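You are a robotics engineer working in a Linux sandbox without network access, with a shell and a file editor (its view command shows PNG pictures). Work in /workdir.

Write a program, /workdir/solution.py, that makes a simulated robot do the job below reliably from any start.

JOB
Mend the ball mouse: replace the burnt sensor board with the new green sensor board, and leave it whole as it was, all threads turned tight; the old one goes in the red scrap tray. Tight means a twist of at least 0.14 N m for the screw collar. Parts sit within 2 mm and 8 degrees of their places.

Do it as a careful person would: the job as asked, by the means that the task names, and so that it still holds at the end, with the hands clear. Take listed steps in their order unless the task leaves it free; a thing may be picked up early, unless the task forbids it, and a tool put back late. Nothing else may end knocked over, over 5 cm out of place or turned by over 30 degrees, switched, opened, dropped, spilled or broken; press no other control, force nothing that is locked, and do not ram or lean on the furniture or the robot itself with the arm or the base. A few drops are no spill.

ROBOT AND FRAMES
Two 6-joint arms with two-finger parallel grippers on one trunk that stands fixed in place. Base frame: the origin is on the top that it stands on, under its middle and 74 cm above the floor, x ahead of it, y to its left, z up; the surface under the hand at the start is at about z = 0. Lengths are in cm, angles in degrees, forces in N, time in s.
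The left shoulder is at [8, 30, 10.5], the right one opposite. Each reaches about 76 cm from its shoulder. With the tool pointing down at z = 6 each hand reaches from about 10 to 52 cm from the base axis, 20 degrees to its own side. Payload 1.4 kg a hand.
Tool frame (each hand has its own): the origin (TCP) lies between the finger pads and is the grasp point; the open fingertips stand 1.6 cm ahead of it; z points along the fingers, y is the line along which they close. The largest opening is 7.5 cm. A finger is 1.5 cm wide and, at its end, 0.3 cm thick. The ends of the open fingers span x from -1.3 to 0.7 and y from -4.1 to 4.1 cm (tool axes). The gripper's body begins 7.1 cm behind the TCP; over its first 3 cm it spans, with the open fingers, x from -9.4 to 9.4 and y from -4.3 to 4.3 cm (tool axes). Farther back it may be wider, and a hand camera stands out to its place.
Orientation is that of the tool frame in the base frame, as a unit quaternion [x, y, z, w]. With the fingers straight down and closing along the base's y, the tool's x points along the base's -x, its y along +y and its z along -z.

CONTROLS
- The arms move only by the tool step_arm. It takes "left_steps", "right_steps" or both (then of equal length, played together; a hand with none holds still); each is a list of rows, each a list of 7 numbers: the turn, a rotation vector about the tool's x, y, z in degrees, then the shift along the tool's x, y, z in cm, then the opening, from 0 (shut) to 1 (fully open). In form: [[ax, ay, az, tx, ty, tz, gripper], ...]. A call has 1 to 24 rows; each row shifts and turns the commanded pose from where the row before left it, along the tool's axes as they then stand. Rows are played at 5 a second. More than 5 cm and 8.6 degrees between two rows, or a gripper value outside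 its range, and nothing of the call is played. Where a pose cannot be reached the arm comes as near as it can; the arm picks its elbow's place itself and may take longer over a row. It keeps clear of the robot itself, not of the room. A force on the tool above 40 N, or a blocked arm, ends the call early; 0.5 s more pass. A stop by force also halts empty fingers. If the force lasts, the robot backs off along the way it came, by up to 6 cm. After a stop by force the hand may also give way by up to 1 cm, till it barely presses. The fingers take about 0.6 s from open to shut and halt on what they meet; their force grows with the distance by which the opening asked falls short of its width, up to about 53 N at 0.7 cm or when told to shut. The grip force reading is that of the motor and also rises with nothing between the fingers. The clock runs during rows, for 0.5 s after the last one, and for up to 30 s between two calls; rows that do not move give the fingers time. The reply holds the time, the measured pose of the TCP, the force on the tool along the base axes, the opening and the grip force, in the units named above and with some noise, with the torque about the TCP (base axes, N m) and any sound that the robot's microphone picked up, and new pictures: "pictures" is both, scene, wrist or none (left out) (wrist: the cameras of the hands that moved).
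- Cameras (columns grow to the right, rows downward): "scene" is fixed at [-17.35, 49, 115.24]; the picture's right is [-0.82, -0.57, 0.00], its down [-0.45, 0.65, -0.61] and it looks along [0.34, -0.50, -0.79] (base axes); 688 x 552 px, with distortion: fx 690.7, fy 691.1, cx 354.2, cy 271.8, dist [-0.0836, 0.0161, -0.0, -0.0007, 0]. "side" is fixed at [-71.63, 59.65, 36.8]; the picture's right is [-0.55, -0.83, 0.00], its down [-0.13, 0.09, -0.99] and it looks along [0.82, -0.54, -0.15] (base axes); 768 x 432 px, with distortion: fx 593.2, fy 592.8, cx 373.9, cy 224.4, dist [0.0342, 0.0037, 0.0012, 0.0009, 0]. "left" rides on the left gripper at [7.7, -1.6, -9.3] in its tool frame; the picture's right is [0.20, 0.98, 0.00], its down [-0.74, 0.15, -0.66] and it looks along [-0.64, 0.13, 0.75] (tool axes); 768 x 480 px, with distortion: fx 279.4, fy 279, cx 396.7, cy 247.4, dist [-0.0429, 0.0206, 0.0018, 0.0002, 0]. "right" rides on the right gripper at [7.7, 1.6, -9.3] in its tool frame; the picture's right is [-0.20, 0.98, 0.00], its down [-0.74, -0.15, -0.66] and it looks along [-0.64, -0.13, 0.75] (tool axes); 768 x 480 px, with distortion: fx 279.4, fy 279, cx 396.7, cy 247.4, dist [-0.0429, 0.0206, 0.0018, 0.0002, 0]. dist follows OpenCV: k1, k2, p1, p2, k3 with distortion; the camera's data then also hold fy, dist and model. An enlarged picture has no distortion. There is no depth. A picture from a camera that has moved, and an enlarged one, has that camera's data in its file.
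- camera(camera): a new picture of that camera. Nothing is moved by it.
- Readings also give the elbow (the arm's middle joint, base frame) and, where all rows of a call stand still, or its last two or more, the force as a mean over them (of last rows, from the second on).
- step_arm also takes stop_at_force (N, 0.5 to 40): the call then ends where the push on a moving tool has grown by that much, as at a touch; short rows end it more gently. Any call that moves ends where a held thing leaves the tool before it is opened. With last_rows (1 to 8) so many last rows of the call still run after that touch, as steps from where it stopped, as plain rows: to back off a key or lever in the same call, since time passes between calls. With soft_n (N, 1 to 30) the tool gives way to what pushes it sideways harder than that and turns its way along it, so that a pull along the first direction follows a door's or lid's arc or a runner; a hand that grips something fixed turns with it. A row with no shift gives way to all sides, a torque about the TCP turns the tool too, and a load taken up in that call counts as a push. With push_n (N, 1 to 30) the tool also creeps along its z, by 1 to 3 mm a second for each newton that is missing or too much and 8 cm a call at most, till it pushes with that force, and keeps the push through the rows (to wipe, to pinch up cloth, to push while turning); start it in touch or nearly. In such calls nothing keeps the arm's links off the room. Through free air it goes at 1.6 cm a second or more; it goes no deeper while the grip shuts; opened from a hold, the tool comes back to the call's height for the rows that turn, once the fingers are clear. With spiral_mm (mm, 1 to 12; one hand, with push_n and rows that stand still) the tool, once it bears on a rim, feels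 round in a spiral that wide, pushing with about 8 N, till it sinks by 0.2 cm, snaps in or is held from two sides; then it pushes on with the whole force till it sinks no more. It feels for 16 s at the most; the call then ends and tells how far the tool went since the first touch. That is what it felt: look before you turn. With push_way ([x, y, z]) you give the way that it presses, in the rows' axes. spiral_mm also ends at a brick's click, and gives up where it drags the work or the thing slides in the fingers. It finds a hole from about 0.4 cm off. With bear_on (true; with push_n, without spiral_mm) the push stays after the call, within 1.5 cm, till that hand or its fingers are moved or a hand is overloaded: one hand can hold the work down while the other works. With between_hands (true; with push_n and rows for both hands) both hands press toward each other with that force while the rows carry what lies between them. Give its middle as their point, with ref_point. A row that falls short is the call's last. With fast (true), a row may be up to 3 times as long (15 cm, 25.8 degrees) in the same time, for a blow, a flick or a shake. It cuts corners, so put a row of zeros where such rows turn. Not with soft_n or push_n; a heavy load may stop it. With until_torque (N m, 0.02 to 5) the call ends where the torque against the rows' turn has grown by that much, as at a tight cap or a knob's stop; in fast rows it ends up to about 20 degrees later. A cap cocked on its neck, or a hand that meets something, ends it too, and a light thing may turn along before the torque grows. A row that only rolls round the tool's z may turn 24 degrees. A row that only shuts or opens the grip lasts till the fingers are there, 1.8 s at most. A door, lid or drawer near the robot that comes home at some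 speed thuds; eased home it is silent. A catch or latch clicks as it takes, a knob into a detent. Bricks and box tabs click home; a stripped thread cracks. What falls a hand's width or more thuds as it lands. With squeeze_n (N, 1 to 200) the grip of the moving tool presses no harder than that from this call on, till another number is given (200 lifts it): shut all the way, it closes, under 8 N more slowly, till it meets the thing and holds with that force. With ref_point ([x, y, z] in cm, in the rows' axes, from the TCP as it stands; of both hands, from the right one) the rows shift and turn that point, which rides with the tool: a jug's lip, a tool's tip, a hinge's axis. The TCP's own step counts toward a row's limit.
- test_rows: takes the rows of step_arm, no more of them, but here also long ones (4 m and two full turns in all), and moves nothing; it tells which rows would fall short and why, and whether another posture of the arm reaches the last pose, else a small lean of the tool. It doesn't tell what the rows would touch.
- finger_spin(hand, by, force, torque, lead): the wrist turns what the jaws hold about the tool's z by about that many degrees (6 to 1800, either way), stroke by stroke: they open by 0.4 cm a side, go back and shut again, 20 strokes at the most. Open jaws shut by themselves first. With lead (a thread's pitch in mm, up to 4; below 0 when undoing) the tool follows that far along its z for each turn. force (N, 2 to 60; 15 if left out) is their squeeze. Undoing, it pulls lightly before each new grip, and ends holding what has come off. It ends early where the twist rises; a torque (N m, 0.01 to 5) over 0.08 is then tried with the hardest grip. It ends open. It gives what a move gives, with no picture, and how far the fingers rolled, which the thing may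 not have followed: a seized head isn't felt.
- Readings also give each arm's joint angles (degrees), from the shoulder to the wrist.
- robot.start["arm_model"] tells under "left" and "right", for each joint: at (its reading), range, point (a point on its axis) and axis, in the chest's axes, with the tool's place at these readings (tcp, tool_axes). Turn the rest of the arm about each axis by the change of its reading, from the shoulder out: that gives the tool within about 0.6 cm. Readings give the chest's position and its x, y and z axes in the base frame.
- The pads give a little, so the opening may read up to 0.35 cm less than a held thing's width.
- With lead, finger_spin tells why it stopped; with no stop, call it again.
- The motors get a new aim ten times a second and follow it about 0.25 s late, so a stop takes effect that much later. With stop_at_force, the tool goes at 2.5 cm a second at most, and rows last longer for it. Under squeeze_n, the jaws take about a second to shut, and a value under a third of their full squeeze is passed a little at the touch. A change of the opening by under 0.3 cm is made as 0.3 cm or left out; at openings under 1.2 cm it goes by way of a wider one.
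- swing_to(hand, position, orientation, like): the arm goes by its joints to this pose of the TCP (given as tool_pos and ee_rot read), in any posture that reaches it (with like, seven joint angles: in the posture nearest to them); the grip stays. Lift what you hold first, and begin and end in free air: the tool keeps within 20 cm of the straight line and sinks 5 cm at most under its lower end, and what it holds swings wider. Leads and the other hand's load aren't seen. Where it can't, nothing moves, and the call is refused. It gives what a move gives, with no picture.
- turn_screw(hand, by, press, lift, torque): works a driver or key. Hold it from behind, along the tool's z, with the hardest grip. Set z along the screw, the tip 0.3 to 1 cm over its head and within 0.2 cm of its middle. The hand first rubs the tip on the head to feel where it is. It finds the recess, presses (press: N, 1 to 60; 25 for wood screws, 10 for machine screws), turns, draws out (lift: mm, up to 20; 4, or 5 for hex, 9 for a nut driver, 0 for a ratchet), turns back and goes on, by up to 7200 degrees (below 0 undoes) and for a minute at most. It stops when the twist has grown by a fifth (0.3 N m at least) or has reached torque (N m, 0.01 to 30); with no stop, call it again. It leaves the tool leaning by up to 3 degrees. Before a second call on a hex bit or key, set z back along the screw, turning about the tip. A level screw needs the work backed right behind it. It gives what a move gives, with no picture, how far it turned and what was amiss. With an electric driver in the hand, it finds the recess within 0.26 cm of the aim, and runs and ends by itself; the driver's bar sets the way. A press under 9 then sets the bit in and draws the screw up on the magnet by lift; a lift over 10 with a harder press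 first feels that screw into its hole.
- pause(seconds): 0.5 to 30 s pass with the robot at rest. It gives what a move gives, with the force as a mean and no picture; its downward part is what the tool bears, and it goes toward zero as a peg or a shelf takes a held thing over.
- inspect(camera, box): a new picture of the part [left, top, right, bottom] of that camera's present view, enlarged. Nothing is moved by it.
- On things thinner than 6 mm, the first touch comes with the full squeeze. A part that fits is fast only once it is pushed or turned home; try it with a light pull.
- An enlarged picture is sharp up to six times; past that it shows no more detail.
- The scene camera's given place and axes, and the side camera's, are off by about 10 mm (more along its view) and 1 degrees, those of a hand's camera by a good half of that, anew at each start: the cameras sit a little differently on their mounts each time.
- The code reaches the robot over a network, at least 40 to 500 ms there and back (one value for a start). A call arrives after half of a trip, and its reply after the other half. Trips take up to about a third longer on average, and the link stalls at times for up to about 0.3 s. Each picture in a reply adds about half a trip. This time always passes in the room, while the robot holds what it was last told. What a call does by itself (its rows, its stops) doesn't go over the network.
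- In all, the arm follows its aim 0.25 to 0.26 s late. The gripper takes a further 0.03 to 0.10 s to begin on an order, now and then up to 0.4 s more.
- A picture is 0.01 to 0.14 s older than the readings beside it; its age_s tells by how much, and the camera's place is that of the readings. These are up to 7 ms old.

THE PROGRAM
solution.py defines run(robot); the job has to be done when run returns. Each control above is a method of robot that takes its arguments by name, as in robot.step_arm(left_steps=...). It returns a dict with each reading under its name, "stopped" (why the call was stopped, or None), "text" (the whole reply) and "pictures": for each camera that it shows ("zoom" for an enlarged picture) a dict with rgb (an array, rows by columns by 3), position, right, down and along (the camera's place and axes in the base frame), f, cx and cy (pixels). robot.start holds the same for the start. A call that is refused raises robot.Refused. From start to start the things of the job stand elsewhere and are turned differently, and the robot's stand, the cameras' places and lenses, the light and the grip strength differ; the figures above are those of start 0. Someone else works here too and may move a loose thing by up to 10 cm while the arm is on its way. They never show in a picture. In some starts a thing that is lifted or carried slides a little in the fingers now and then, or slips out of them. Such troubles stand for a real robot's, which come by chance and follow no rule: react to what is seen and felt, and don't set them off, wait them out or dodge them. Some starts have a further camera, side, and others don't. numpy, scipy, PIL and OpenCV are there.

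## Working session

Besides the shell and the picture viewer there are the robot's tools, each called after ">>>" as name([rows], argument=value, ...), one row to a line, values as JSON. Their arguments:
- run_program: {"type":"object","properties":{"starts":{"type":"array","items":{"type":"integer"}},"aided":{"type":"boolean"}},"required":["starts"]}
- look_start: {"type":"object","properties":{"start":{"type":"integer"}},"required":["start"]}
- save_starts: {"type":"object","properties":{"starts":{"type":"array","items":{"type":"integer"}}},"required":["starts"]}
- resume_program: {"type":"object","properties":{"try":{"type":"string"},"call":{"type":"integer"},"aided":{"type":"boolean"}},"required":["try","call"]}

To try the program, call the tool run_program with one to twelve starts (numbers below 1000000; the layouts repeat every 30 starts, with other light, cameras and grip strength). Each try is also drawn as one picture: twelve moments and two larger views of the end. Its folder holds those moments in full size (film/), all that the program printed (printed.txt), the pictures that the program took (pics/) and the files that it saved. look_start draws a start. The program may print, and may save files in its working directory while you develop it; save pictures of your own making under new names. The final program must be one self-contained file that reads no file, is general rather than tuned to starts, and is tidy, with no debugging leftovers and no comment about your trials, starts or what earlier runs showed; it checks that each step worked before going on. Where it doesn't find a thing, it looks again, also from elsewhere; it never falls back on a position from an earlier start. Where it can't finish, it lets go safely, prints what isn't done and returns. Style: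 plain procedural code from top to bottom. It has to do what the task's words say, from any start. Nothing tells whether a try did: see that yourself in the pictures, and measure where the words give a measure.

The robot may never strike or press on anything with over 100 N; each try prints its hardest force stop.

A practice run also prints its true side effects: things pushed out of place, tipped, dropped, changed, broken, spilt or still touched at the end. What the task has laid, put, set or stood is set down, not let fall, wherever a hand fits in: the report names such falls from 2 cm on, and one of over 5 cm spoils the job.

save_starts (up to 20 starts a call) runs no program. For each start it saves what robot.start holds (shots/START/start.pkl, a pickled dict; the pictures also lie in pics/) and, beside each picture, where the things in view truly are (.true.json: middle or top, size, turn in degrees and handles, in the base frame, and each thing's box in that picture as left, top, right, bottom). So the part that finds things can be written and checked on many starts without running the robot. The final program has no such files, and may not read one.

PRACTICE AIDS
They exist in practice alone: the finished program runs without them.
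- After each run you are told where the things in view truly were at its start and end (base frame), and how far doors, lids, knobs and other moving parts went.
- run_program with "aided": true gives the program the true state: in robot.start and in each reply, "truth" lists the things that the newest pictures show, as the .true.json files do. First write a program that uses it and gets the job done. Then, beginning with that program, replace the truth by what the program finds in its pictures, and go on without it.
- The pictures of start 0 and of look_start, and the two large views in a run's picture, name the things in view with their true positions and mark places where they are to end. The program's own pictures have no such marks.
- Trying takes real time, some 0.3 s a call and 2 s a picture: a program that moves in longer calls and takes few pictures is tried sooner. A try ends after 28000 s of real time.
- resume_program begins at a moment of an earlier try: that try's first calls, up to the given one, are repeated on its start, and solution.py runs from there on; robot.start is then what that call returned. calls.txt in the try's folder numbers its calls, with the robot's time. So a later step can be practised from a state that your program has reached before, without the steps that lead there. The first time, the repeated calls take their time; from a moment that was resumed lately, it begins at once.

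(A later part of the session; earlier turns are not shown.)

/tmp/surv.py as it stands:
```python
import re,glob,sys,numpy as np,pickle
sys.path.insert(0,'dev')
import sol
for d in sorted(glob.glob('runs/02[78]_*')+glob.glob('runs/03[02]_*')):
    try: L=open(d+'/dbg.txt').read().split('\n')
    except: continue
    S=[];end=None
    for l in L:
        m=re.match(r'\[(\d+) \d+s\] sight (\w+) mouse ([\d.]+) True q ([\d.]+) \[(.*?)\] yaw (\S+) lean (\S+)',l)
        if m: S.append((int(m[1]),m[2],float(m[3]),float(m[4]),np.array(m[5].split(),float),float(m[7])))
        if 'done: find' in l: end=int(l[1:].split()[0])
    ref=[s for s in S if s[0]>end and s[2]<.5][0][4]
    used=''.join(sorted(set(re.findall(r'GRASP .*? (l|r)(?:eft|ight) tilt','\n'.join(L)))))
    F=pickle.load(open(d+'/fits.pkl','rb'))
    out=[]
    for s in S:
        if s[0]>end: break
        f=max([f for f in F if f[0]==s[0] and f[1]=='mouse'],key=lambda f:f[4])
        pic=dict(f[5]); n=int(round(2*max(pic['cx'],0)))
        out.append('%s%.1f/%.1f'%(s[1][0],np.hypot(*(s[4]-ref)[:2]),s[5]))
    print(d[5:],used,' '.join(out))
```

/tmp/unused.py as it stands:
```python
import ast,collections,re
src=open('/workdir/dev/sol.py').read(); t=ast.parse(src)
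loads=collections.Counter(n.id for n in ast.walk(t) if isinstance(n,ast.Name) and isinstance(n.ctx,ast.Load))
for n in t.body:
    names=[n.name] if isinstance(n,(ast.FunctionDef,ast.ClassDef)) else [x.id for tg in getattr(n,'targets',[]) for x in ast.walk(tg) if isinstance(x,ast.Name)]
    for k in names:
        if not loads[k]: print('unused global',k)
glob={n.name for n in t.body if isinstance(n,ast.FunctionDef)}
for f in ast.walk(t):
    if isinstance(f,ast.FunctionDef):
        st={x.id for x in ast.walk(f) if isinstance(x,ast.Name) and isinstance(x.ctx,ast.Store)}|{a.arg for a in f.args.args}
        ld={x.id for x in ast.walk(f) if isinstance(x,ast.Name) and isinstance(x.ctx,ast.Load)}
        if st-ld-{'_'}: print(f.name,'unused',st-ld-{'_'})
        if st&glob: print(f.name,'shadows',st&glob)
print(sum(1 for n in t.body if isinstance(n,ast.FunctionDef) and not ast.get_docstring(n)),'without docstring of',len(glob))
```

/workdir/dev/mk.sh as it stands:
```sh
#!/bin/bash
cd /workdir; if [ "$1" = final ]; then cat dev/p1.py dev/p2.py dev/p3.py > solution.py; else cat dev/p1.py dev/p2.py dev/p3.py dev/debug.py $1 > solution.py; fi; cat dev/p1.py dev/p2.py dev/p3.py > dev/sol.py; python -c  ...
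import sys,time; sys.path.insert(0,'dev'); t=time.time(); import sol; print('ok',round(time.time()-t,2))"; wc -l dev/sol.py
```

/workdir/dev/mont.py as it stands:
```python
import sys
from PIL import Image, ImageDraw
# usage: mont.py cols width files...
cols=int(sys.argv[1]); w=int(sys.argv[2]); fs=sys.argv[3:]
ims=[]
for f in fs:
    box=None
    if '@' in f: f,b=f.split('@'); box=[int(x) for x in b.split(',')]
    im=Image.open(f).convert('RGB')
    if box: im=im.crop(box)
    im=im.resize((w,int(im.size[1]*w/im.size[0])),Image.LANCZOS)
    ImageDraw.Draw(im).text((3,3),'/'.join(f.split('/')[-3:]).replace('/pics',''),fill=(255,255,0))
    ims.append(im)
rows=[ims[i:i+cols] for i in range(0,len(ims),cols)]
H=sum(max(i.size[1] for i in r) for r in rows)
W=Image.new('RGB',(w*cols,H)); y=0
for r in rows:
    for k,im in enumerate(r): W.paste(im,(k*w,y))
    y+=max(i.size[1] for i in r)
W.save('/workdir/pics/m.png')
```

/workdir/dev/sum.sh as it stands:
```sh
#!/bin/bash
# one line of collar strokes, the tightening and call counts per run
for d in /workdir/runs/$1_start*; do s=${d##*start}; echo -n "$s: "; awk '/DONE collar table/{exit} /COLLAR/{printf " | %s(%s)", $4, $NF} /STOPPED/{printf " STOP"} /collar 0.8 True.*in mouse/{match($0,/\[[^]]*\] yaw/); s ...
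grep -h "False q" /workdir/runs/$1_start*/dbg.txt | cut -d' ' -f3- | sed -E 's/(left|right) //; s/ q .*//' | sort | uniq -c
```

```bash
cd /workdir && sed -i "s#glob.glob('runs/02\[78\]_\*')+glob.glob('runs/03\[02\]_\*')#glob.glob('runs/033_*')#" /tmp/surv.py && python /tmp/surv.py; grep -n -B14 -A6 "once more" runs/033_start112/dbg.txt | cut -c1-150; dev/sum.sh 033 | cut -c1-200
```

```text
033_start108 r r0.8/0.1 r0.4/0.1
033_start112 r r0.2/0.0 r0.1/0.3 l0.3/0.0
033_start210 r r1.0/0.0 r1.3/0.1 l3.7/0.1
033_start212 lr r2.1/0.0 l1.2/0.1 l0.5/0.1
033_start213 l r3.4/2.5 l1.1/0.0 l0.5/0.3
033_start214 lr r3.4/0.0 r2.5/0.3 l2.0/0.0 l0.7/0.3
033_start215 lr r0.4/0.0 r0.1/0.1 l2.6/0.0 l0.8/0.2
033_start216 l r0.3/0.0 l0.7/0.0 l0.3/0.1
033_start217 l r1.2/0.0 l1.5/0.0 l0.5/0.2
033_start218 lr r0.8/0.1 r1.3/0.4 l1.1/0.0 l0.6/0.3
033_start219 lr r0.8/0.0 r0.3/0.3 l1.6/0.0 l1.1/0.2
033_start220 lr r1.1/0.1 l0.6/0.0 l0.3/0.2
216-[370 342s] held green board True q 0.89 [0.06 0.   2.05] up [-0.14 -0.24] gap 1.14
217-[370 342s]   offset [ 0.05 -0.05  0.  ] F [1.9 2.2 3.3]
218-[372 344s] let go [25.68 -9.56  3.18] yaw -88.3 lean 0.4
219-[374 345s] sight right mouse 0.6 True q 0.99 [25.69 -9.37  0.02] yaw -88.6 lean 0.0
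220-[375 345s] sight right green board 0.8 True q 0.90 [ 0.04 -0.04  3.28] yaw -0.3 lean 0.3 in mouse
221-[375 345s] DONE green board mouse
222-[375 345s] PRINT done: fit the green board
223-[375 345s] GRASP lens mouse right tilt 0 yaw -120
224-[379 354s] travel right [ 35.59 -39.71   9.19] goal [ 35.66 -39.74   5.43]
225-[380 354s] sight right lens 2.5 True q 1.00 [ 35.56 -40.03  -0.27] yaw 58.7 lean 1.2
226-[383 358s] sight right lens 0.6 False q 0.00 
227-[384 358s] sight right lens 2.1 False q 0.06 
228-[387 361s] sight right lens 2.5 True q 0.96 [ 27.73 -39.2   -0.22] yaw 60.1 lean 1.4
229-[387 361s] SEARCHED lens [ 27.73 -39.2   -0.22] yaw 60.1 lean 1.4 False
230:[387 361s] PRINT once more: the lens was not where it was expected
231-[387 361s] GRASP lens mouse right tilt 20 yaw -120
232-[389 364s] travel right [ 28.32 -38.9    9.18] goal [ 28.04 -38.69   5.58]
233-[390 364s] sight right lens 2.5 True q 0.92 [ 27.77 -39.4   -0.19] yaw 60.8 lean 2.0
234-[393 367s] sight right lens 0.6 True q 0.72 [ 27.74 -39.42  -0.15] yaw 60.9 lean 1.7
235-[396 369s] sight right lens 0.4 True q 0.72 [ 27.82 -39.27  -0.09] yaw 60.1 lean 1.3
236-[399 371s] sight right lens 0.4 True q 0.66 [ 27.81 -39.3   -0.08] yaw 60.2 lean 2.4
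108:  | -0.002(-87.4) 0.10 | 0.112(-87.6) 0.19 | 0.216(-87.5) 0.31 | 0.321(-87.5) 0.45 0.65 0.37  || drag 0.00 tq 0.36] -0.006 -88.2
112:  | -0.001(-89.6) 0.10 | 0.111(-89.6) 0.21 | 0.217(-89.6) 0.32 | 0.320(-89.5) 0.77 0.38  || drag 0.05 tq 0.49] -0.001 -88.5
210:  | -0.003(87.7) 0.11 | 0.108(87.5) 0.21 | 0.215(87.7) 0.32 | 0.325(87.7) 0.51 0.75 0.36  || drag 0.01 tq 0.38] 0.003 88.6
212:  | -0.001(86.5) 0.11 | 0.109(88.9) 0.21 | 0.216(88.8) 0.31 | 0.318(88.8) 0.57 0.40  || drag 0.05 tq 0.37] -0.029 89.1
213:  | 0.005(-90.8) 0.11 | 0.113(-89.1) 0.22 | 0.220(-88.4) 0.33 | 0.358(-88.2) 0.77 0.41  || drag 0.02 tq 0.36] 0.008 -87.3
214:  | 0.010(-91.1) 0.11 | 0.115(-89.5) 0.21 | 0.219(-89.1) 0.33 | 0.357(-89.0) 0.72 0.38  || drag 0.05 tq 0.38] 0.009 -89.3
215:  | 0.006(-89.0) 0.11 | 0.110(-88.9) 0.21 | 0.224(-88.9) 0.32 | 0.327(-88.8) 0.42 0.58 0.40  || drag 0.02 tq 0.44] 0.004 -87.2
216:  | -0.004(89.8) 0.11 | 0.104(89.7) 0.18 | 0.211(89.7) 0.32 | 0.335(89.8) 0.55 0.39  || 0.335 89.8
217:  | 0.044(89.6) 0.11 | 0.105(90.4) 0.24 | 0.215(90.7) 0.31 | 0.329(90.8) 0.72 0.40  || drag 0.03 tq 0.49] -0.003 91.0
218:  | 0.001(90.7) 0.11 | 0.108(93.3) 0.22 | 0.206(93.4) 0.32 | 0.353(93.6) 0.74 0.41  || drag 0.04 tq 0.42] 0.014 93.4
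219:  | -0.006(-88.5) 0.04 | 0.120(-88.7) 0.23 | 0.229(-88.8) 0.32 | 0.324(-88.6) 0.49 0.68 0.39  || drag 0.03 tq 0.43] 0.007 -86.5
220:  | 0.002(-87.8) 0.11 | 0.119(-88.3) 0.22 | 0.229(-88.0) 0.33 | 0.323(-87.9) 0.56 0.42  || drag 0.04 tq 0.49] -0.004 -88.8
     52 sight cup 2.5 False
      6 sight green board 2.5 False
      1 sight lens 0.6 False
      1 sight lens 2.1 False
     12 sight mouse 2.5 False
     12 sight ring 2.5 False
```

```bash
cd /workdir && dev/mk.sh final && cp solution.py dev/final_034.py && md5sum solution.py && python /tmp/unused.py; grep -n "open(\|pickle\|truth\|import " solution.py; awk 'length>120' solution.py | wc -l
```

```text
ok 0.27
1386 dev/sol.py
9fd0eabe428f1153d211e7b61d401de1  solution.py
unused global run
37 without docstring of 112
7:import cv2
8:import numpy as np
9:from scipy.spatial import ConvexHull
0
```

>>> run_program(starts=[321,322,323,324,325,326,327,328,329,330,331,332])

```text
start 321: the program ran to its end; ended at 906 s after 645 calls; force stops 0; side effects: none; picture: runs/034_start321/film.png
truly, at the start (base frame, cm): green sensor board middle [35.9, 22.3, 1.6], turned -109.0 degrees; red ball middle [30.8, 1.0, 6.7], turned -90.0 degrees; screw collar middle [30.8, 1.0, 4.6], turned -90.0 degrees; red scrap tray top [38.8, -17.6, 0.4], turned -72.0 degrees; sensor rest middle [35.9, 22.3, 0.6], turned -109.0 degrees; scrap tray middle [38.8, -17.6, 1.4], turned -72.0 degrees; ball ring middle [28.8, 20.0, 0.3], turned -90.0 degrees; volume knob middle [33.8, 54.5, 0.8], turned -90.0 degrees; leaflet middle [58.1, 7.7, 13.3], turned -96.0 degrees; thumb nut middle [40.8, 58.5, 0.6], turned -90.0 degrees; mouse base middle [30.8, 1.0, 1.9], turned -90.0 degrees; black ball seat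 middle [26.3, -69.0, 1.1], turned -94.0 degrees
truly, at the end (base frame, cm): green sensor board middle [30.7, 0.9, 3.7], turned -88.0 degrees; bearing cup middle [30.7, 0.8, 4.2], turned 120.0 degrees; red ball middle [30.7, 0.8, 6.7], turned -150.0 degrees; screw collar middle [30.7, 0.9, 4.6], turned 68.0 degrees; burnt sensor board middle [38.9, -17.6, 0.8], turned 108.0 degrees; red scrap tray top [38.8, -17.6, 0.4], turned -72.0 degrees; ball ring middle [28.9, 20.1, 0.3], turned -90.0 degrees; sensor rest middle [35.9, 22.3, 0.6], turned -109.0 degrees; scrap tray middle [38.8, -17.6, 1.4], turned -72.0 degrees; volume knob middle [33.8, 54.5, 0.8], turned -90.0 degrees; mouse base middle [30.7, 0.9, 1.9], turned -88.0 degrees; black ball seat middle [26.3, -69.0, 1.1], turned -94.0 degrees; leaflet middle [58.1, 7.7, 13.3], turned -96.0 degrees
done: find the parts
done: take the collar off
done: put the ball on its ring
done: take the cup off
done: take the lens off
done: put the burnt board in the tray
done: fit the green board
done: fit the lens
done: fit the cup
done: put the ball back
done: screw the collar tight

start 322: the program ran to its end; ended at 845 s after 637 calls; force stops 0; side effects: none; picture: runs/034_start322/film.png
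truly, at the start (base frame, cm): green sensor board middle [33.8, 6.6, 1.6], turned -73.0 degrees; red ball middle [25.8, -9.0, 6.7], turned -90.0 degrees; screw collar middle [25.8, -9.0, 4.6], turned -90.0 degrees; red scrap tray top [29.2, -27.1, 0.4], turned -114.0 degrees; scrap tray middle [29.2, -27.1, 1.4], turned -114.0 degrees; volume knob middle [28.8, 44.5, 0.8], turned -90.0 degrees; leaflet middle [51.6, -5.0, 13.3], turned -98.0 degrees; mouse base middle [25.8, -9.0, 1.9], turned -90.0 degrees; thumb nut middle [35.8, 48.5, 0.6], turned -90.0 degrees; sensor rest middle [33.8, 6.6, 0.6], turned -73.0 degrees; ball ring middle [23.8, 10.0, 0.3], turned -90.0 degrees; switch plate middle [35.3, 68.5, 1.4], turned -90.0 degrees; plate rest middle [35.3, 68.5, 0.6], turned -90.0 degrees
truly, at the end (base frame, cm): green sensor board middle [25.8, -9.0, 3.7], turned -90.0 degrees; red ball middle [25.8, -9.0, 6.7], turned -89.0 degrees; screw collar middle [25.8, -9.0, 4.6], turned -51.0 degrees; burnt sensor board middle [29.4, -27.4, 0.8], turned -84.0 degrees; red scrap tray top [29.2, -27.1, 0.4], turned -114.0 degrees; scrap tray middle [29.2, -27.1, 1.4], turned -114.0 degrees; volume knob middle [28.8, 44.5, 0.8], turned -90.0 degrees; thumb nut middle [35.8, 48.5, 0.6], turned -90.0 degrees; ball ring middle [23.8, 10.0, 0.3], turned -90.0 degrees; mouse base middle [25.8, -9.0, 1.9], turned -90.0 degrees; sensor rest middle [33.8, 6.6, 0.6], turned -73.0 degrees; leaflet middle [51.6, -5.0, 13.3], turned -98.0 degrees
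done: find the parts
done: take the collar off
done: put the ball on its ring
done: take the cup off
done: take the lens off
done: put the burnt board in the tray
done: fit the green board
once more: the lens was not where it was expected
done: fit the lens
done: fit the cup
done: put the ball back
done: screw the collar tight

start 323: the program ran to its end; ended at 586 s after 617 calls; force stops 0; side effects: none; picture: runs/034_start323/film.png
truly, at the start (base frame, cm): green sensor board middle [38.8, 16.3, 1.6], turned -51.0 degrees; red ball middle [25.8, 1.0, 6.7], turned -90.0 degrees; screw collar middle [25.8, 1.0, 4.6], turned -90.0 degrees; red scrap tray top [27.1, -26.9, 0.4], turned -91.0 degrees; scrap tray middle [27.1, -26.9, 1.4], turned -91.0 degrees; sensor rest middle [38.8, 16.3, 0.6], turned -51.0 degrees; ball ring middle [23.8, 20.0, 0.3], turned -90.0 degrees; leaflet middle [55.9, -9.7, 13.3], turned -86.0 degrees; volume knob middle [28.8, 54.5, 0.8], turned -90.0 degrees; thumb nut middle [35.8, 58.5, 0.6], turned -90.0 degrees; mouse base middle [25.8, 1.0, 1.9], turned -90.0 degrees
truly, at the end (base frame, cm): green sensor board middle [25.8, 1.0, 3.7], turned -90.0 degrees; yellow lens middle [25.8, 1.0, 4.0], turned -90.0 degrees; red ball middle [25.7, 1.0, 6.7], turned -1.0 degrees; screw collar middle [25.8, 1.0, 4.6], turned -52.0 degrees; burnt sensor board middle [27.2, -26.8, 0.8], turned 89.0 degrees; red scrap tray top [27.1, -26.9, 0.4], turned -91.0 degrees; scrap tray middle [27.1, -26.9, 1.4], turned -91.0 degrees; ball ring middle [23.7, 19.9, 0.3], turned -90.0 degrees; sensor rest middle [38.8, 16.3, 0.6], turned -51.0 degrees; volume knob middle [28.8, 54.5, 0.8], turned -90.0 degrees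; thumb nut middle [35.8, 58.5, 0.6], turned -90.0 degrees; mouse base middle [25.8, 1.0, 1.9], turned -90.0 degrees; black ball seat middle [21.3, -69.0, 1.1], turned -94.0 degrees; leaflet middle [55.9, -9.7, 13.3], turned -86.0 degrees; screw vial middle [11.8, -69.0, 2.0], turned -84.0 degrees
done: find the parts
done: take the collar off
done: put the ball on its ring
done: take the cup off
done: take the lens off
done: put the burnt board in the tray
done: fit the green board
done: fit the lens
done: fit the cup
done: put the ball back
done: screw the collar tight

start 324: the program ran to its end; ended at 714 s after 699 calls; force stops 0; side effects: none; picture: runs/034_start324/film.png
truly, at the start (base frame, cm): green sensor board middle [37.3, 13.0, 1.6], turned -115.0 degrees; red ball middle [30.8, 1.0, 6.7], turned -90.0 degrees; screw collar middle [30.8, 1.0, 4.6], turned -90.0 degrees; red scrap tray top [33.1, -22.9, 0.4], turned -89.0 degrees; scrap tray middle [33.1, -22.9, 1.4], turned -89.0 degrees; ball ring middle [28.8, 20.0, 0.3], turned -90.0 degrees; sensor rest middle [37.3, 13.0, 0.6], turned -115.0 degrees; leaflet middle [56.1, 11.8, 13.3], turned -88.0 degrees; volume knob middle [33.8, 54.5, 0.8], turned -90.0 degrees; thumb nut middle [40.8, 58.5, 0.6], turned -90.0 degrees; mouse base middle [30.8, 1.0, 1.9], turned -90.0 degrees
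truly, at the end (base frame, cm): green sensor board middle [30.8, 1.1, 3.7], turned -91.0 degrees; yellow lens middle [30.7, 1.0, 4.0], turned -91.0 degrees; bearing cup middle [30.8, 1.0, 4.2], turned -95.0 degrees; red ball middle [30.8, 1.0, 6.7], turned -36.0 degrees; screw collar middle [30.8, 1.0, 4.6], turned 155.0 degrees; burnt sensor board middle [33.0, -22.9, 0.8], turned 91.0 degrees; red scrap tray top [33.1, -22.9, 0.4], turned -89.0 degrees; scrap tray middle [33.1, -22.9, 1.4], turned -89.0 degrees; ball ring middle [28.8, 20.0, 0.3], turned -90.0 degrees; volume knob middle [33.8, 54.5, 0.8], turned -90.0 degrees; sensor rest middle [37.3, 13.0, 0.6], turned -115.0 degrees; thumb nut middle [40.8, 58.5, 0.6], turned -90.0 degrees; mouse base middle [30.8, 1.0, 1.9], turned -90.0 degrees; leaflet middle [56.1, 11.8, 13.3], turned -88.0 degrees; black ball seat middle [26.3, -69.0, 1.1], turned -94.0 degrees; screw vial middle [16.8, -69.0, 2.0], turned -84.0 degrees
done: find the parts
done: take the collar off
done: put the ball on its ring
done: take the cup off
done: take the lens off
done: put the burnt board in the tray
done: fit the green board
done: fit the lens
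done: fit the cup
done: put the ball back
done: screw the collar tight

start 325: the program ran to its end; ended at 665 s after 613 calls; force stops 0; side effects: none; picture: runs/034_start325/film.png
truly, at the start (base frame, cm): green sensor board middle [36.3, 14.8, 1.6], turned -68.0 degrees; red ball middle [30.8, 1.0, 6.7], turned -90.0 degrees; screw collar middle [30.8, 1.0, 4.6], turned -90.0 degrees; red scrap tray top [33.0, -13.1, 0.4], turned -94.0 degrees; ball ring middle [28.8, 20.0, 0.3], turned -90.0 degrees; sensor rest middle [36.3, 14.8, 0.6], turned -68.0 degrees; scrap tray middle [33.0, -13.1, 1.4], turned -94.0 degrees; volume knob middle [33.8, 54.5, 0.8], turned -90.0 degrees; thumb nut middle [40.8, 58.5, 0.6], turned -90.0 degrees; mouse base middle [30.8, 1.0, 1.9], turned -90.0 degrees; leaflet middle [58.5, -2.1, 13.3], turned -79.0 degrees; black ball seat middle [26.3, -69.0, 1.1], turned -94.0 degrees
truly, at the end (base frame, cm): yellow lens middle [30.8, 1.1, 4.0], turned -88.0 degrees; bearing cup middle [30.7, 1.0, 4.2], turned -88.0 degrees; red ball middle [30.7, 1.0, 6.7], turned -59.0 degrees; screw collar middle [30.7, 1.1, 4.6], turned 98.0 degrees; burnt sensor board middle [33.0, -13.1, 0.8], turned 116.0 degrees; red scrap tray top [33.0, -13.1, 0.4], turned -94.0 degrees; ball ring middle [28.8, 20.0, 0.3], turned -90.0 degrees; scrap tray middle [33.0, -13.1, 1.4], turned -94.0 degrees; sensor rest middle [36.3, 14.8, 0.6], turned -68.0 degrees; volume knob middle [33.8, 54.5, 0.8], turned -90.0 degrees; mouse base middle [30.7, 1.1, 1.9], turned -89.0 degrees; black ball seat middle [26.3, -69.0, 1.1], turned -94.0 degrees; screw vial middle [16.8, -69.0, 2.0], turned -84.0 degrees
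done: find the parts
done: take the collar off
done: put the ball on its ring
done: take the cup off
done: take the lens off
done: put the burnt board in the tray
done: fit the green board
done: fit the lens
done: fit the cup
done: put the ball back
done: screw the collar tight

start 326: the program ran to its end; ended at 715 s after 651 calls; force stops 0; side effects: none; picture: runs/034_start326/film.png
truly, at the start (base frame, cm): green sensor board middle [38.3, 13.7, 1.6], turned -118.0 degrees; red ball middle [30.8, 1.0, 6.7], turned -90.0 degrees; screw collar middle [30.8, 1.0, 4.6], turned -90.0 degrees; red scrap tray top [25.2, -14.9, 0.4], turned -70.0 degrees; ball ring middle [28.8, 20.0, 0.3], turned -90.0 degrees; sensor rest middle [38.3, 13.7, 0.6], turned -118.0 degrees; scrap tray middle [25.2, -14.9, 1.4], turned -70.0 degrees; volume knob middle [33.8, 54.5, 0.8], turned -90.0 degrees; leaflet middle [57.3, 7.1, 13.3], turned -79.0 degrees; thumb nut middle [40.8, 58.5, 0.6], turned -90.0 degrees; mouse base middle [30.8, 1.0, 1.9], turned -90.0 degrees
truly, at the end (base frame, cm): green sensor board middle [30.8, 1.0, 3.7], turned -90.0 degrees; yellow lens middle [30.8, 0.9, 4.0], turned -90.0 degrees; red ball middle [30.8, 1.0, 6.7], turned -91.0 degrees; screw collar middle [30.8, 1.0, 4.6], turned -49.0 degrees; burnt sensor board middle [25.3, -14.8, 0.8], turned 109.0 degrees; red scrap tray top [25.2, -14.9, 0.4], turned -70.0 degrees; ball ring middle [28.9, 20.0, 0.3], turned -90.0 degrees; scrap tray middle [25.2, -14.9, 1.4], turned -70.0 degrees; sensor rest middle [38.3, 13.7, 0.6], turned -118.0 degrees; volume knob middle [33.8, 54.5, 0.8], turned -90.0 degrees; thumb nut middle [40.8, 58.5, 0.6], turned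 -90.0 degrees; mouse base middle [30.8, 1.0, 1.9], turned -90.0 degrees; black ball seat middle [26.3, -69.0, 1.1], turned -94.0 degrees; leaflet middle [57.3, 7.1, 13.3], turned -79.0 degrees
done: find the parts
done: take the collar off
done: put the ball on its ring
done: take the cup off
done: take the lens off
done: put the burnt board in the tray
done: fit the green board
done: fit the lens
done: fit the cup
done: put the ball back
done: screw the collar tight

start 327: the program ran to its end; ended at 658 s after 637 calls; force stops 0; side effects: none; picture: runs/034_start327/film.png
truly, at the start (base frame, cm): green sensor board middle [37.2, 22.6, 1.6], turned -54.0 degrees; red ball middle [30.8, 11.0, 6.7], turned -90.0 degrees; screw collar middle [30.8, 11.0, 4.6], turned -90.0 degrees; red scrap tray top [27.6, -13.2, 0.4], turned -118.0 degrees; sensor rest middle [37.2, 22.6, 0.6], turned -54.0 degrees; ball ring middle [28.8, 30.0, 0.3], turned -90.0 degrees; mouse base middle [30.8, 11.0, 1.9], turned -90.0 degrees; scrap tray middle [27.6, -13.2, 1.4], turned -118.0 degrees; leaflet middle [56.8, 1.2, 13.3], turned -91.0 degrees; black ball seat middle [26.3, -59.0, 1.1], turned -94.0 degrees; volume knob middle [33.8, 64.5, 0.8], turned -90.0 degrees; thumb nut middle [40.8, 68.5, 0.6], turned -90.0 degrees
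truly, at the end (base frame, cm): green sensor board middle [30.7, 10.9, 3.7], turned -89.0 degrees; yellow lens middle [30.7, 10.9, 4.0], turned -89.0 degrees; red ball middle [30.8, 11.0, 6.7], turned -90.0 degrees; screw collar middle [30.7, 11.0, 4.6], turned -54.0 degrees; burnt sensor board middle [27.8, -13.2, 0.8], turned -178.0 degrees; red scrap tray top [27.6, -13.2, 0.4], turned -118.0 degrees; ball ring middle [28.7, 30.0, 0.3], turned -90.0 degrees; sensor rest middle [37.2, 22.6, 0.6], turned -54.0 degrees; scrap tray middle [27.6, -13.2, 1.4], turned -118.0 degrees; mouse base middle [30.7, 11.0, 1.9], turned -90.0 degrees; black ball seat middle [26.3, -59.0, 1.1], turned -94.0 degrees; screw vial middle [16.8, -59.0, 2.0], turned -84.0 degrees; volume knob middle [33.8, 64.5, 0.8], turned -90.0 degrees; thumb nut middle [40.8, 68.5, 0.6], turned -90.0 degrees; rubber ring middle [35.8, -74.0, 0.3], turned -90.0 degrees
done: find the parts
done: take the collar off
done: put the ball on its ring
done: take the cup off
done: take the lens off
done: put the burnt board in the tray
done: fit the green board
done: fit the lens
done: fit the cup
done: put the ball back
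done: screw the collar tight

start 328: the program ran to its end; ended at 799 s after 681 calls; force stops 0; side effects: none; picture: runs/034_start328/film.png
truly, at the start (base frame, cm): green sensor board middle [38.6, 19.3, 1.6], turned -110.0 degrees; red ball middle [30.8, 1.0, 6.7], turned -90.0 degrees; screw collar middle [30.8, 1.0, 4.6], turned -90.0 degrees; red scrap tray top [26.5, -21.5, 0.4], turned -114.0 degrees; sensor rest middle [38.6, 19.3, 0.6], turned -110.0 degrees; ball ring middle [28.8, 20.0, 0.3], turned -90.0 degrees; scrap tray middle [26.5, -21.5, 1.4], turned -114.0 degrees; volume knob middle [33.8, 54.5, 0.8], turned -90.0 degrees; leaflet middle [58.9, -6.3, 13.3], turned -82.0 degrees; thumb nut middle [40.8, 58.5, 0.6], turned -90.0 degrees; mouse base middle [30.8, 1.0, 1.9], turned -90.0 degrees; black ball seat middle [26.3, -69.0, 1.1], turned -94.0 degrees
truly, at the end (base frame, cm): green sensor board middle [30.8, 1.0, 3.7], turned -90.0 degrees; yellow lens middle [30.8, 1.0, 4.0], turned -90.0 degrees; bearing cup middle [30.8, 1.0, 4.2], turned -150.0 degrees; red ball middle [30.8, 1.0, 6.7], turned -29.0 degrees; screw collar middle [30.8, 1.0, 4.6], turned 99.0 degrees; burnt sensor board middle [26.6, -21.6, 0.8], turned 96.0 degrees; red scrap tray top [26.5, -21.5, 0.4], turned -114.0 degrees; scrap tray middle [26.5, -21.5, 1.4], turned -114.0 degrees; ball ring middle [28.8, 20.0, 0.3], turned -90.0 degrees; sensor rest middle [38.6, 19.3, 0.6], turned -110.0 degrees; volume knob middle [33.8, 54.5, 0.8], turned -90.0 degrees; thumb nut middle [40.8, 58.5, 0.6], turned -90.0 degrees; mouse base middle [30.8, 1.0, 1.9], turned -90.0 degrees; black ball seat middle [26.3, -69.0, 1.1], turned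 -94.0 degrees; screw vial middle [16.8, -69.0, 2.0], turned -84.0 degrees; leaflet middle [58.9, -6.3, 13.3], turned -82.0 degrees
done: find the parts
done: take the collar off
done: put the ball on its ring
done: take the cup off
done: take the lens off
done: put the burnt board in the tray
done: fit the green board
done: fit the lens
done: fit the cup
done: put the ball back
done: screw the collar tight

start 329: the program ran to its end; ended at 666 s after 680 calls; force stops 0; side effects: none; picture: runs/034_start329/film.png
truly, at the start (base frame, cm): green sensor board middle [35.4, 24.3, 1.6], turned -86.0 degrees; red ball middle [30.8, 1.0, 6.7], turned -90.0 degrees; screw collar middle [30.8, 1.0, 4.6], turned -90.0 degrees; red scrap tray top [25.2, -23.0, 0.4], turned -56.0 degrees; sensor rest middle [35.4, 24.3, 0.6], turned -86.0 degrees; ball ring middle [28.8, 20.0, 0.3], turned -90.0 degrees; scrap tray middle [25.2, -23.0, 1.4], turned -56.0 degrees; leaflet middle [59.0, -11.0, 13.3], turned -79.0 degrees; volume knob middle [33.8, 54.5, 0.8], turned -90.0 degrees; thumb nut middle [40.8, 58.5, 0.6], turned -90.0 degrees; mouse base middle [30.8, 1.0, 1.9], turned -90.0 degrees; black ball seat middle [26.3, -69.0, 1.1], turned -94.0 degrees
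truly, at the end (base frame, cm): green sensor board middle [30.4, 0.7, 3.7], turned -86.0 degrees; yellow lens middle [30.5, 0.6, 4.0], turned -86.0 degrees; red ball middle [30.5, 0.7, 6.7], turned -89.0 degrees; screw collar middle [30.4, 0.7, 4.6], turned -52.0 degrees; burnt sensor board middle [25.2, -22.9, 0.8], turned 94.0 degrees; red scrap tray top [25.2, -23.0, 0.4], turned -56.0 degrees; scrap tray middle [25.2, -23.0, 1.4], turned -56.0 degrees; ball ring middle [28.9, 19.9, 0.3], turned -90.0 degrees; sensor rest middle [35.4, 24.3, 0.6], turned -86.0 degrees; volume knob middle [33.8, 54.5, 0.8], turned -90.0 degrees; thumb nut middle [40.8, 58.5, 0.6], turned -90.0 degrees; mouse base middle [30.4, 0.7, 1.9], turned -86.0 degrees; black ball seat middle [26.3, -69.0, 1.1], turned -94.0 degrees; screw vial middle [16.8, -69.0, 2.0], turned -84.0 degrees; leaflet middle [59.0, -11.0, 13.3], turned -79.0 degrees
done: find the parts
done: take the collar off
done: put the ball on its ring
done: take the cup off
done: take the lens off
once more: the burnt board slipped out
done: put the burnt board in the tray
done: fit the green board
done: fit the lens
done: fit the cup
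done: put the ball back
done: screw the collar tight

start 330: the program ran to its end; ended at 635 s after 611 calls; force stops 0; side effects: none; picture: runs/034_start330/film.png
truly, at the start (base frame, cm): green sensor board middle [27.1, 2.6, 1.6], turned -79.0 degrees; red ball middle [30.8, -9.0, 6.7], turned -90.0 degrees; screw collar middle [30.8, -9.0, 4.6], turned -90.0 degrees; red scrap tray top [32.6, -35.5, 0.4], turned -61.0 degrees; scrap tray middle [32.6, -35.5, 1.4], turned -61.0 degrees; volume knob middle [33.8, 44.5, 0.8], turned -90.0 degrees; thumb nut middle [40.8, 48.5, 0.6], turned -90.0 degrees; ball ring middle [28.8, 10.0, 0.3], turned -90.0 degrees; mouse base middle [30.8, -9.0, 1.9], turned -90.0 degrees; leaflet middle [58.9, -6.1, 13.3], turned -79.0 degrees; sensor rest middle [27.1, 2.6, 0.6], turned -79.0 degrees; switch plate middle [40.3, 68.5, 1.4], turned -90.0 degrees; plate rest middle [40.3, 68.5, 0.6], turned -90.0 degrees
truly, at the end (base frame, cm): green sensor board middle [30.8, -9.0, 3.7], turned -90.0 degrees; bearing cup middle [30.8, -9.1, 4.2], turned -90.0 degrees; red ball middle [30.8, -9.1, 6.7], turned 180.0 degrees; screw collar middle [30.8, -9.0, 4.6], turned 70.0 degrees; burnt sensor board middle [32.5, -35.5, 0.8], turned -91.0 degrees; red scrap tray top [32.6, -35.5, 0.4], turned -61.0 degrees; scrap tray middle [32.6, -35.5, 1.4], turned -61.0 degrees; volume knob middle [33.8, 44.5, 0.8], turned -90.0 degrees; thumb nut middle [40.8, 48.5, 0.6], turned -90.0 degrees; ball ring middle [28.7, 10.0, 0.3], turned -90.0 degrees; mouse base middle [30.8, -9.0, 1.9], turned -90.0 degrees; sensor rest middle [27.1, 2.6, 0.6], turned -79.0 degrees; switch plate middle [40.3, 68.5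, 1.4], turned -90.0 degrees; plate rest middle [40.3, 68.5, 0.6], turned -90.0 degrees; leaflet middle [58.9, -6.1, 13.3], turned -79.0 degrees
done: find the parts
done: take the collar off
done: put the ball on its ring
done: take the cup off
done: take the lens off
done: put the burnt board in the tray
done: fit the green board
done: fit the lens
done: fit the cup
done: put the ball back
done: screw the collar tight

start 331: the program ran to its end; ended at 673 s after 654 calls; force stops 0; side effects: none; picture: runs/034_start331/film.png
truly, at the start (base frame, cm): green sensor board middle [32.6, 15.3, 1.6], turned -68.0 degrees; red ball middle [25.8, -4.0, 6.7], turned -90.0 degrees; screw collar middle [25.8, -4.0, 4.6], turned -90.0 degrees; red scrap tray top [23.2, -20.2, 0.4], turned -112.0 degrees; sensor rest middle [32.6, 15.3, 0.6], turned -68.0 degrees; scrap tray middle [23.2, -20.2, 1.4], turned -112.0 degrees; ball ring middle [23.8, 15.0, 0.3], turned -90.0 degrees; thumb nut middle [35.8, 53.5, 0.6], turned -90.0 degrees; mouse base middle [25.8, -4.0, 1.9], turned -90.0 degrees; leaflet middle [54.6, -1.4, 13.3], turned -80.0 degrees
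truly, at the end (base frame, cm): green sensor board middle [25.8, -4.0, 3.7], turned -91.0 degrees; yellow lens middle [25.8, -4.0, 4.0], turned -90.0 degrees; bearing cup middle [25.8, -3.9, 4.2], turned -100.0 degrees; red ball middle [25.8, -3.9, 6.7], turned 150.0 degrees; screw collar middle [25.7, -4.0, 4.6], turned -6.0 degrees; burnt sensor board middle [23.3, -20.2, 0.8], turned 96.0 degrees; red scrap tray top [23.2, -20.2, 0.4], turned -112.0 degrees; scrap tray middle [23.2, -20.2, 1.4], turned -112.0 degrees; ball ring middle [23.8, 15.0, 0.3], turned -90.0 degrees; sensor rest middle [32.6, 15.3, 0.6], turned -68.0 degrees; mouse base middle [25.7, -4.0, 1.9], turned -91.0 degrees; leaflet middle [54.6, -1.4, 13.3], turned -80.0 degrees; black ball seat middle [21.3, -74.0, 1.1], turned -94.0 degrees; switch plate middle [35.3, 73.5, 1.4], turned -90.0 degrees; plate rest middle [35.3, 73.5, 0.6], turned -90.0 degrees; screw vial middle [11.8, -74.0, 2.0], turned -84.0 degrees
done: find the parts
done: take the collar off
done: put the ball on its ring
done: take the cup off
done: take the lens off
done: put the burnt board in the tray
done: fit the green board
done: fit the lens
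done: fit the cup
done: put the ball back
done: screw the collar tight

start 332: the program ran to its end; ended at 789 s after 640 calls; force stops 0; side effects: none; picture: runs/034_start332/film.png
truly, at the start (base frame, cm): green sensor board middle [33.2, 23.8, 1.6], turned -102.0 degrees; red ball middle [25.8, 6.0, 6.7], turned -90.0 degrees; screw collar middle [25.8, 6.0, 4.6], turned -90.0 degrees; sensor rest middle [33.2, 23.8, 0.6], turned -102.0 degrees; scrap tray middle [26.4, -19.9, 1.4], turned -118.0 degrees; ball ring middle [23.8, 25.0, 0.3], turned -90.0 degrees; leaflet middle [54.9, 12.6, 13.3], turned -90.0 degrees; mouse base middle [25.8, 6.0, 1.9], turned -90.0 degrees; thumb nut middle [35.8, 63.5, 0.6], turned -90.0 degrees; black ball seat middle [21.3, -64.0, 1.1], turned -94.0 degrees
truly, at the end (base frame, cm): green sensor board middle [25.3, 5.5, 3.7], turned -85.0 degrees; yellow lens middle [25.3, 5.5, 4.0], turned -85.0 degrees; bearing cup middle [25.3, 5.5, 4.2], turned -144.0 degrees; red ball middle [25.3, 5.5, 6.7], turned 119.0 degrees; screw collar middle [25.3, 5.5, 4.6], turned 127.0 degrees; burnt sensor board middle [26.5, -20.1, 0.8], turned -58.0 degrees; red scrap tray top [26.4, -19.9, 0.4], turned -118.0 degrees; ball ring middle [23.8, 25.0, 0.3], turned -90.0 degrees; sensor rest middle [33.2, 23.8, 0.6], turned -102.0 degrees; scrap tray middle [26.4, -19.9, 1.4], turned -118.0 degrees; volume knob middle [28.8, 59.5, 0.8], turned -90.0 degrees; mouse base middle [25.3, 5.5, 1.9], turned -85.0 degrees; black ball seat middle [21.3, -64.0, 1.1], turned -94.0 degrees; thumb nut middle [35.8, 63.5, 0.6], turned -90.0 degrees; leaflet middle [54.9, 12.6, 13.3], turned -90.0 degrees; screw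 vial middle [11.8, -64.0, 2.0], turned -84.0 degrees
done: find the parts
done: take the collar off
done: put the ball on its ring
done: take the cup off
done: take the lens off
done: put the burnt board in the tray
done: fit the green board
done: fit the lens
done: fit the cup
done: put the ball back
done: screw the collar tight
```

```bash
cd /workdir && rm -f pics/m.png && python dev/mont.py 4 450 $(for d in runs/034_start*; do ls $d/film/11_*; done) && ls -la pics/m.png; ls runs/034_start325/pics | grep -c png; for s in 322 325 329; do echo "== $s"; ls runs/034_start$s/film | tr '\n' ' '; done; cmp solution.py dev/final_034.py && echo same
```

```text
-rw-r--r-- 1 agent agent 1713768 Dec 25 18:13 pics/m.png
238
== 322
00_0s.png 01_37s.png 02_64s.png 03_111s.png 04_159s.png 05_198s.png 06_273s.png 07_343s.png 08_473s.png 09_650s.png 10_720s.png 11_845s.png == 325
00_0s.png 01_25s.png 02_69s.png 03_99s.png 04_130s.png 05_162s.png 06_224s.png 07_281s.png 08_351s.png 09_435s.png 10_597s.png 11_665s.png == 329
00_0s.png 01_23s.png 02_66s.png 03_94s.png 04_124s.png 05_157s.png 06_222s.png 07_275s.png 08_343s.png 09_427s.png 10_588s.png 11_666s.png same
```

View /workdir/pics/m.png

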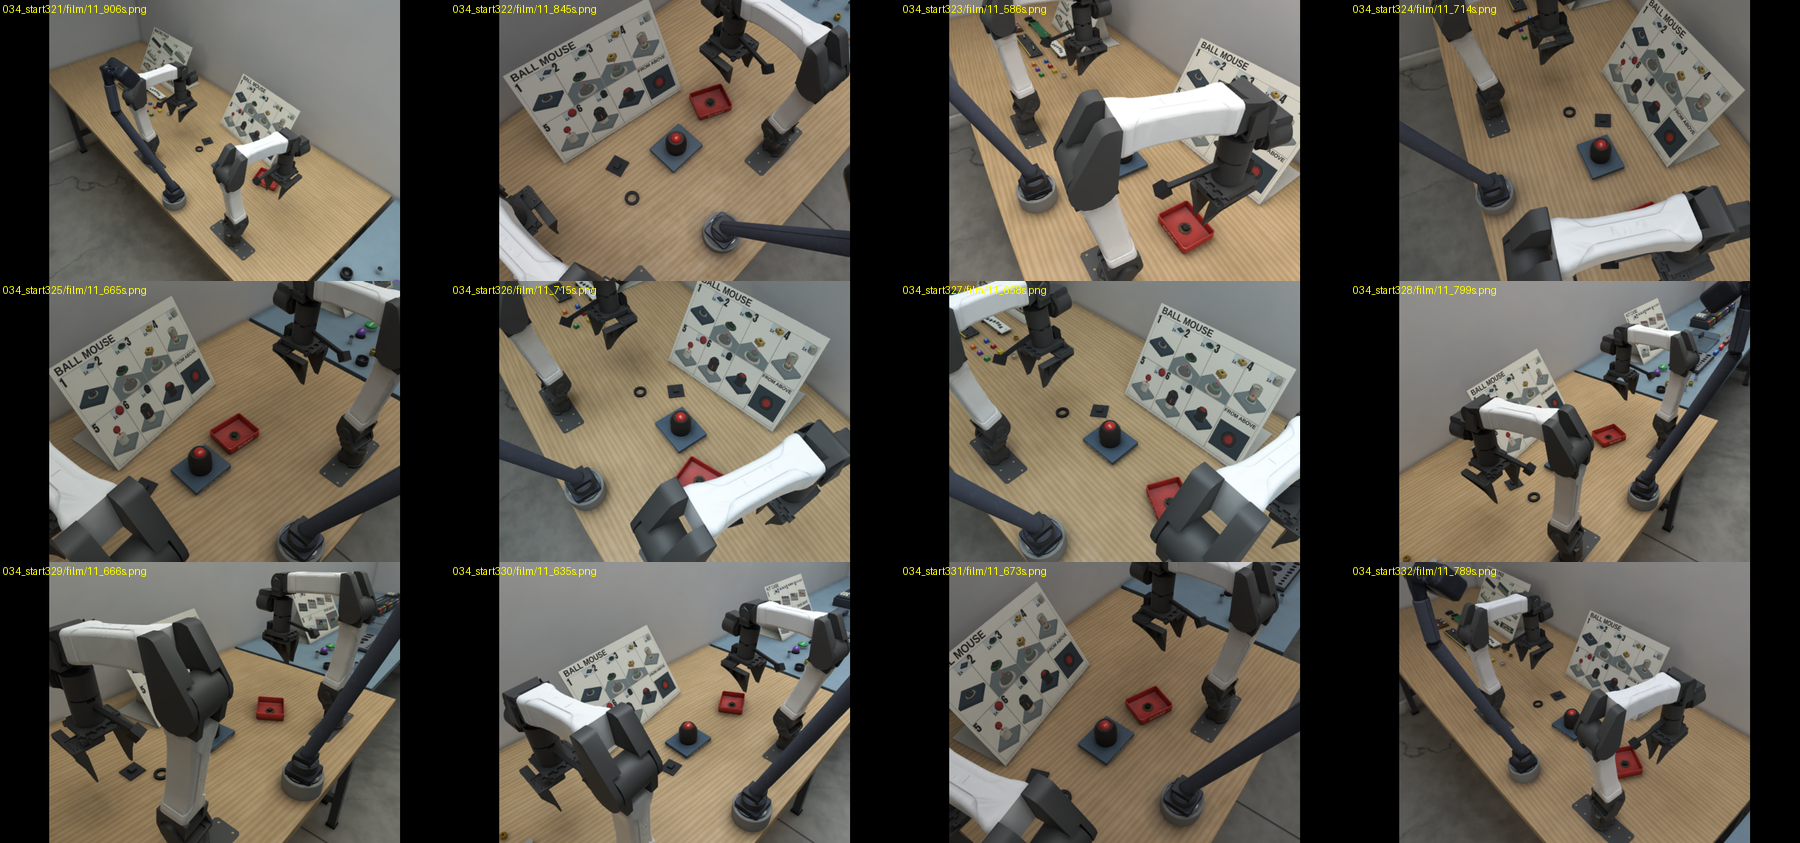

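```bash
cd /workdir && for s in 322 325 329; do echo "== $s"; ls runs/034_start$s/pics | grep png | sed 's/.png//' | awk 'NR>95 && NR<185' | tr '\n' ' ' | sed 's/_zoom//g' | cut -c1-700; echo; done
```

```text
== 322
243 257 262 263 265 266 269 270 276 277 280 281 283 284 287 288 290 295_right 296 312 317 318 320 321 324 325 328 329 332 333 335 338 340 341 354 355 359 361 364 367 369 371 373 374 377 378 380 382 384 386 388 390 393 394 398 399 404 407 408 411_right 413_right 414 416_right 417 420 423 429 435 437 439 443 445 446 449 450 452 454 456 458 460 462 464 466 467 471 472 478 480 485 

== 325
260 261 264 265 267 268 271 272 274 277_left 278 293 299 300 302 303 310 311 315 316 320 321 323 324 327 328 330 334 336 337 349 350 356 359 366 368 370 374 376 377 383 384 386 388 390 392 394 395 399 400 405 408 413 415 417 420 422 423 426 427 430 432 434 436 438 440 442 443 447 448 454 456 458 460 462 465 467 468 470 471 473 475 477 479 481 484 486 487 491 

== 329
263 264 266 267 275 276 280 281 288 289 293 294 296 297 300 301 303 306_left 307 321 327 328 331 332 337 338 342 343 345 346 349 350 353 358_right 359 362 364 371 373 375 379 381 382 394 395 400 402 410 416 418 420 422 424 425 428 429 432 434 436 437 441 442 446 448 450 452 454 457 459 460 464 465 467 469 471 473 475 477 479 481 482 485 487 489 491 493 495 498 499 
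```

```bash
cd /workdir && rm -f pics/m.png && python dev/mont.py 4 360 runs/034_start322/pics/471_zoom.png runs/034_start325/pics/399_zoom.png runs/034_start330/pics/$(ls runs/034_start330/pics | grep zoom.png | awk -F_ '$1>=398' | head -1) runs/034_start321/pics/$(ls runs/034_start321/pics | grep zoom.png | awk -F_ '$1>=432' | head -1) runs/034_start329/pics/353_zoom.png runs/034_start329/pics/358_right.png runs/034_start329/pics/359_zoom.png runs/034_start329/pics/364_zoom.png && ls -la pics/m.png; sed -n 350,366p runs/034_start329/calls.txt | tr '\n' ';'
```

```text
-rw-r--r-- 1 agent agent 785927 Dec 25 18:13 pics/m.png
350 343.0 s step_arm;351 343.8 s step_arm;352 344.6 s step_arm;353 345.4 s step_arm;354 346.3 s step_arm;355 347.1 s step_arm;356 348.1 s step_arm;357 348.9 s step_arm;358 349.0 s inspect;359 349.3 s inspect;360 350.7 s step_arm;361 352.1 s step_arm;362 355.1 s step_arm;363 358.2 s step_arm;364 358.3 s inspect;365 360.4 s step_arm;366 360.5 s inspect;
```

View /workdir/pics/m.png

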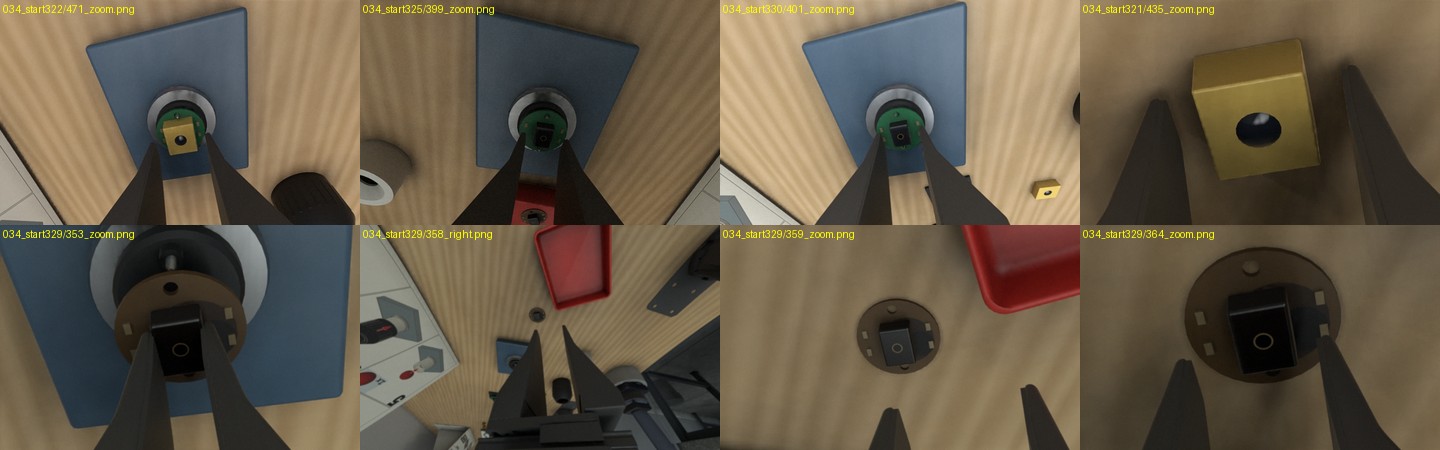

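```bash
cd /workdir && rm -f pics/m.png && pk(){ echo runs/034_start$1/pics/$(ls runs/034_start$1/pics | grep png | awk -F_ -v n=$2 '$1>=n' | head -1); }; python dev/mont.py 4 360 $(pk 321 464) $(pk 321 470) $(pk 330 440) $(pk 330 446) $(pk 322 404) $(pk 322 407) $(pk 322 411) $(pk 322 416) && ls -la pics/m.png; md5sum solution.py
```

```text
-rw-r--r-- 1 agent agent 816053 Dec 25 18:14 pics/m.png
9fd0eabe428f1153d211e7b61d401de1  solution.py
```

View /workdir/pics/m.png

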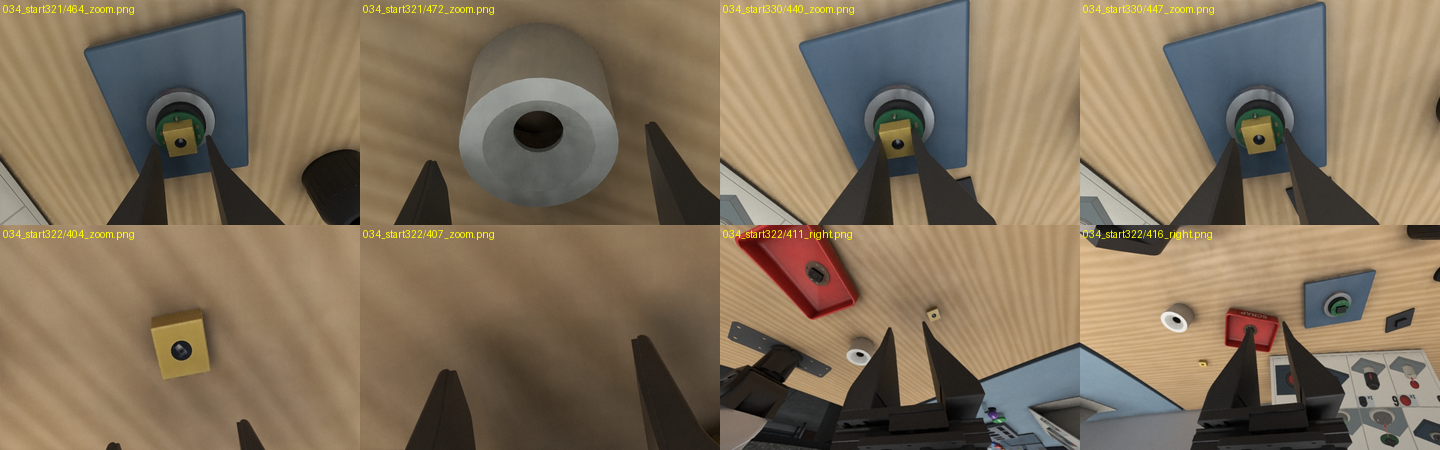

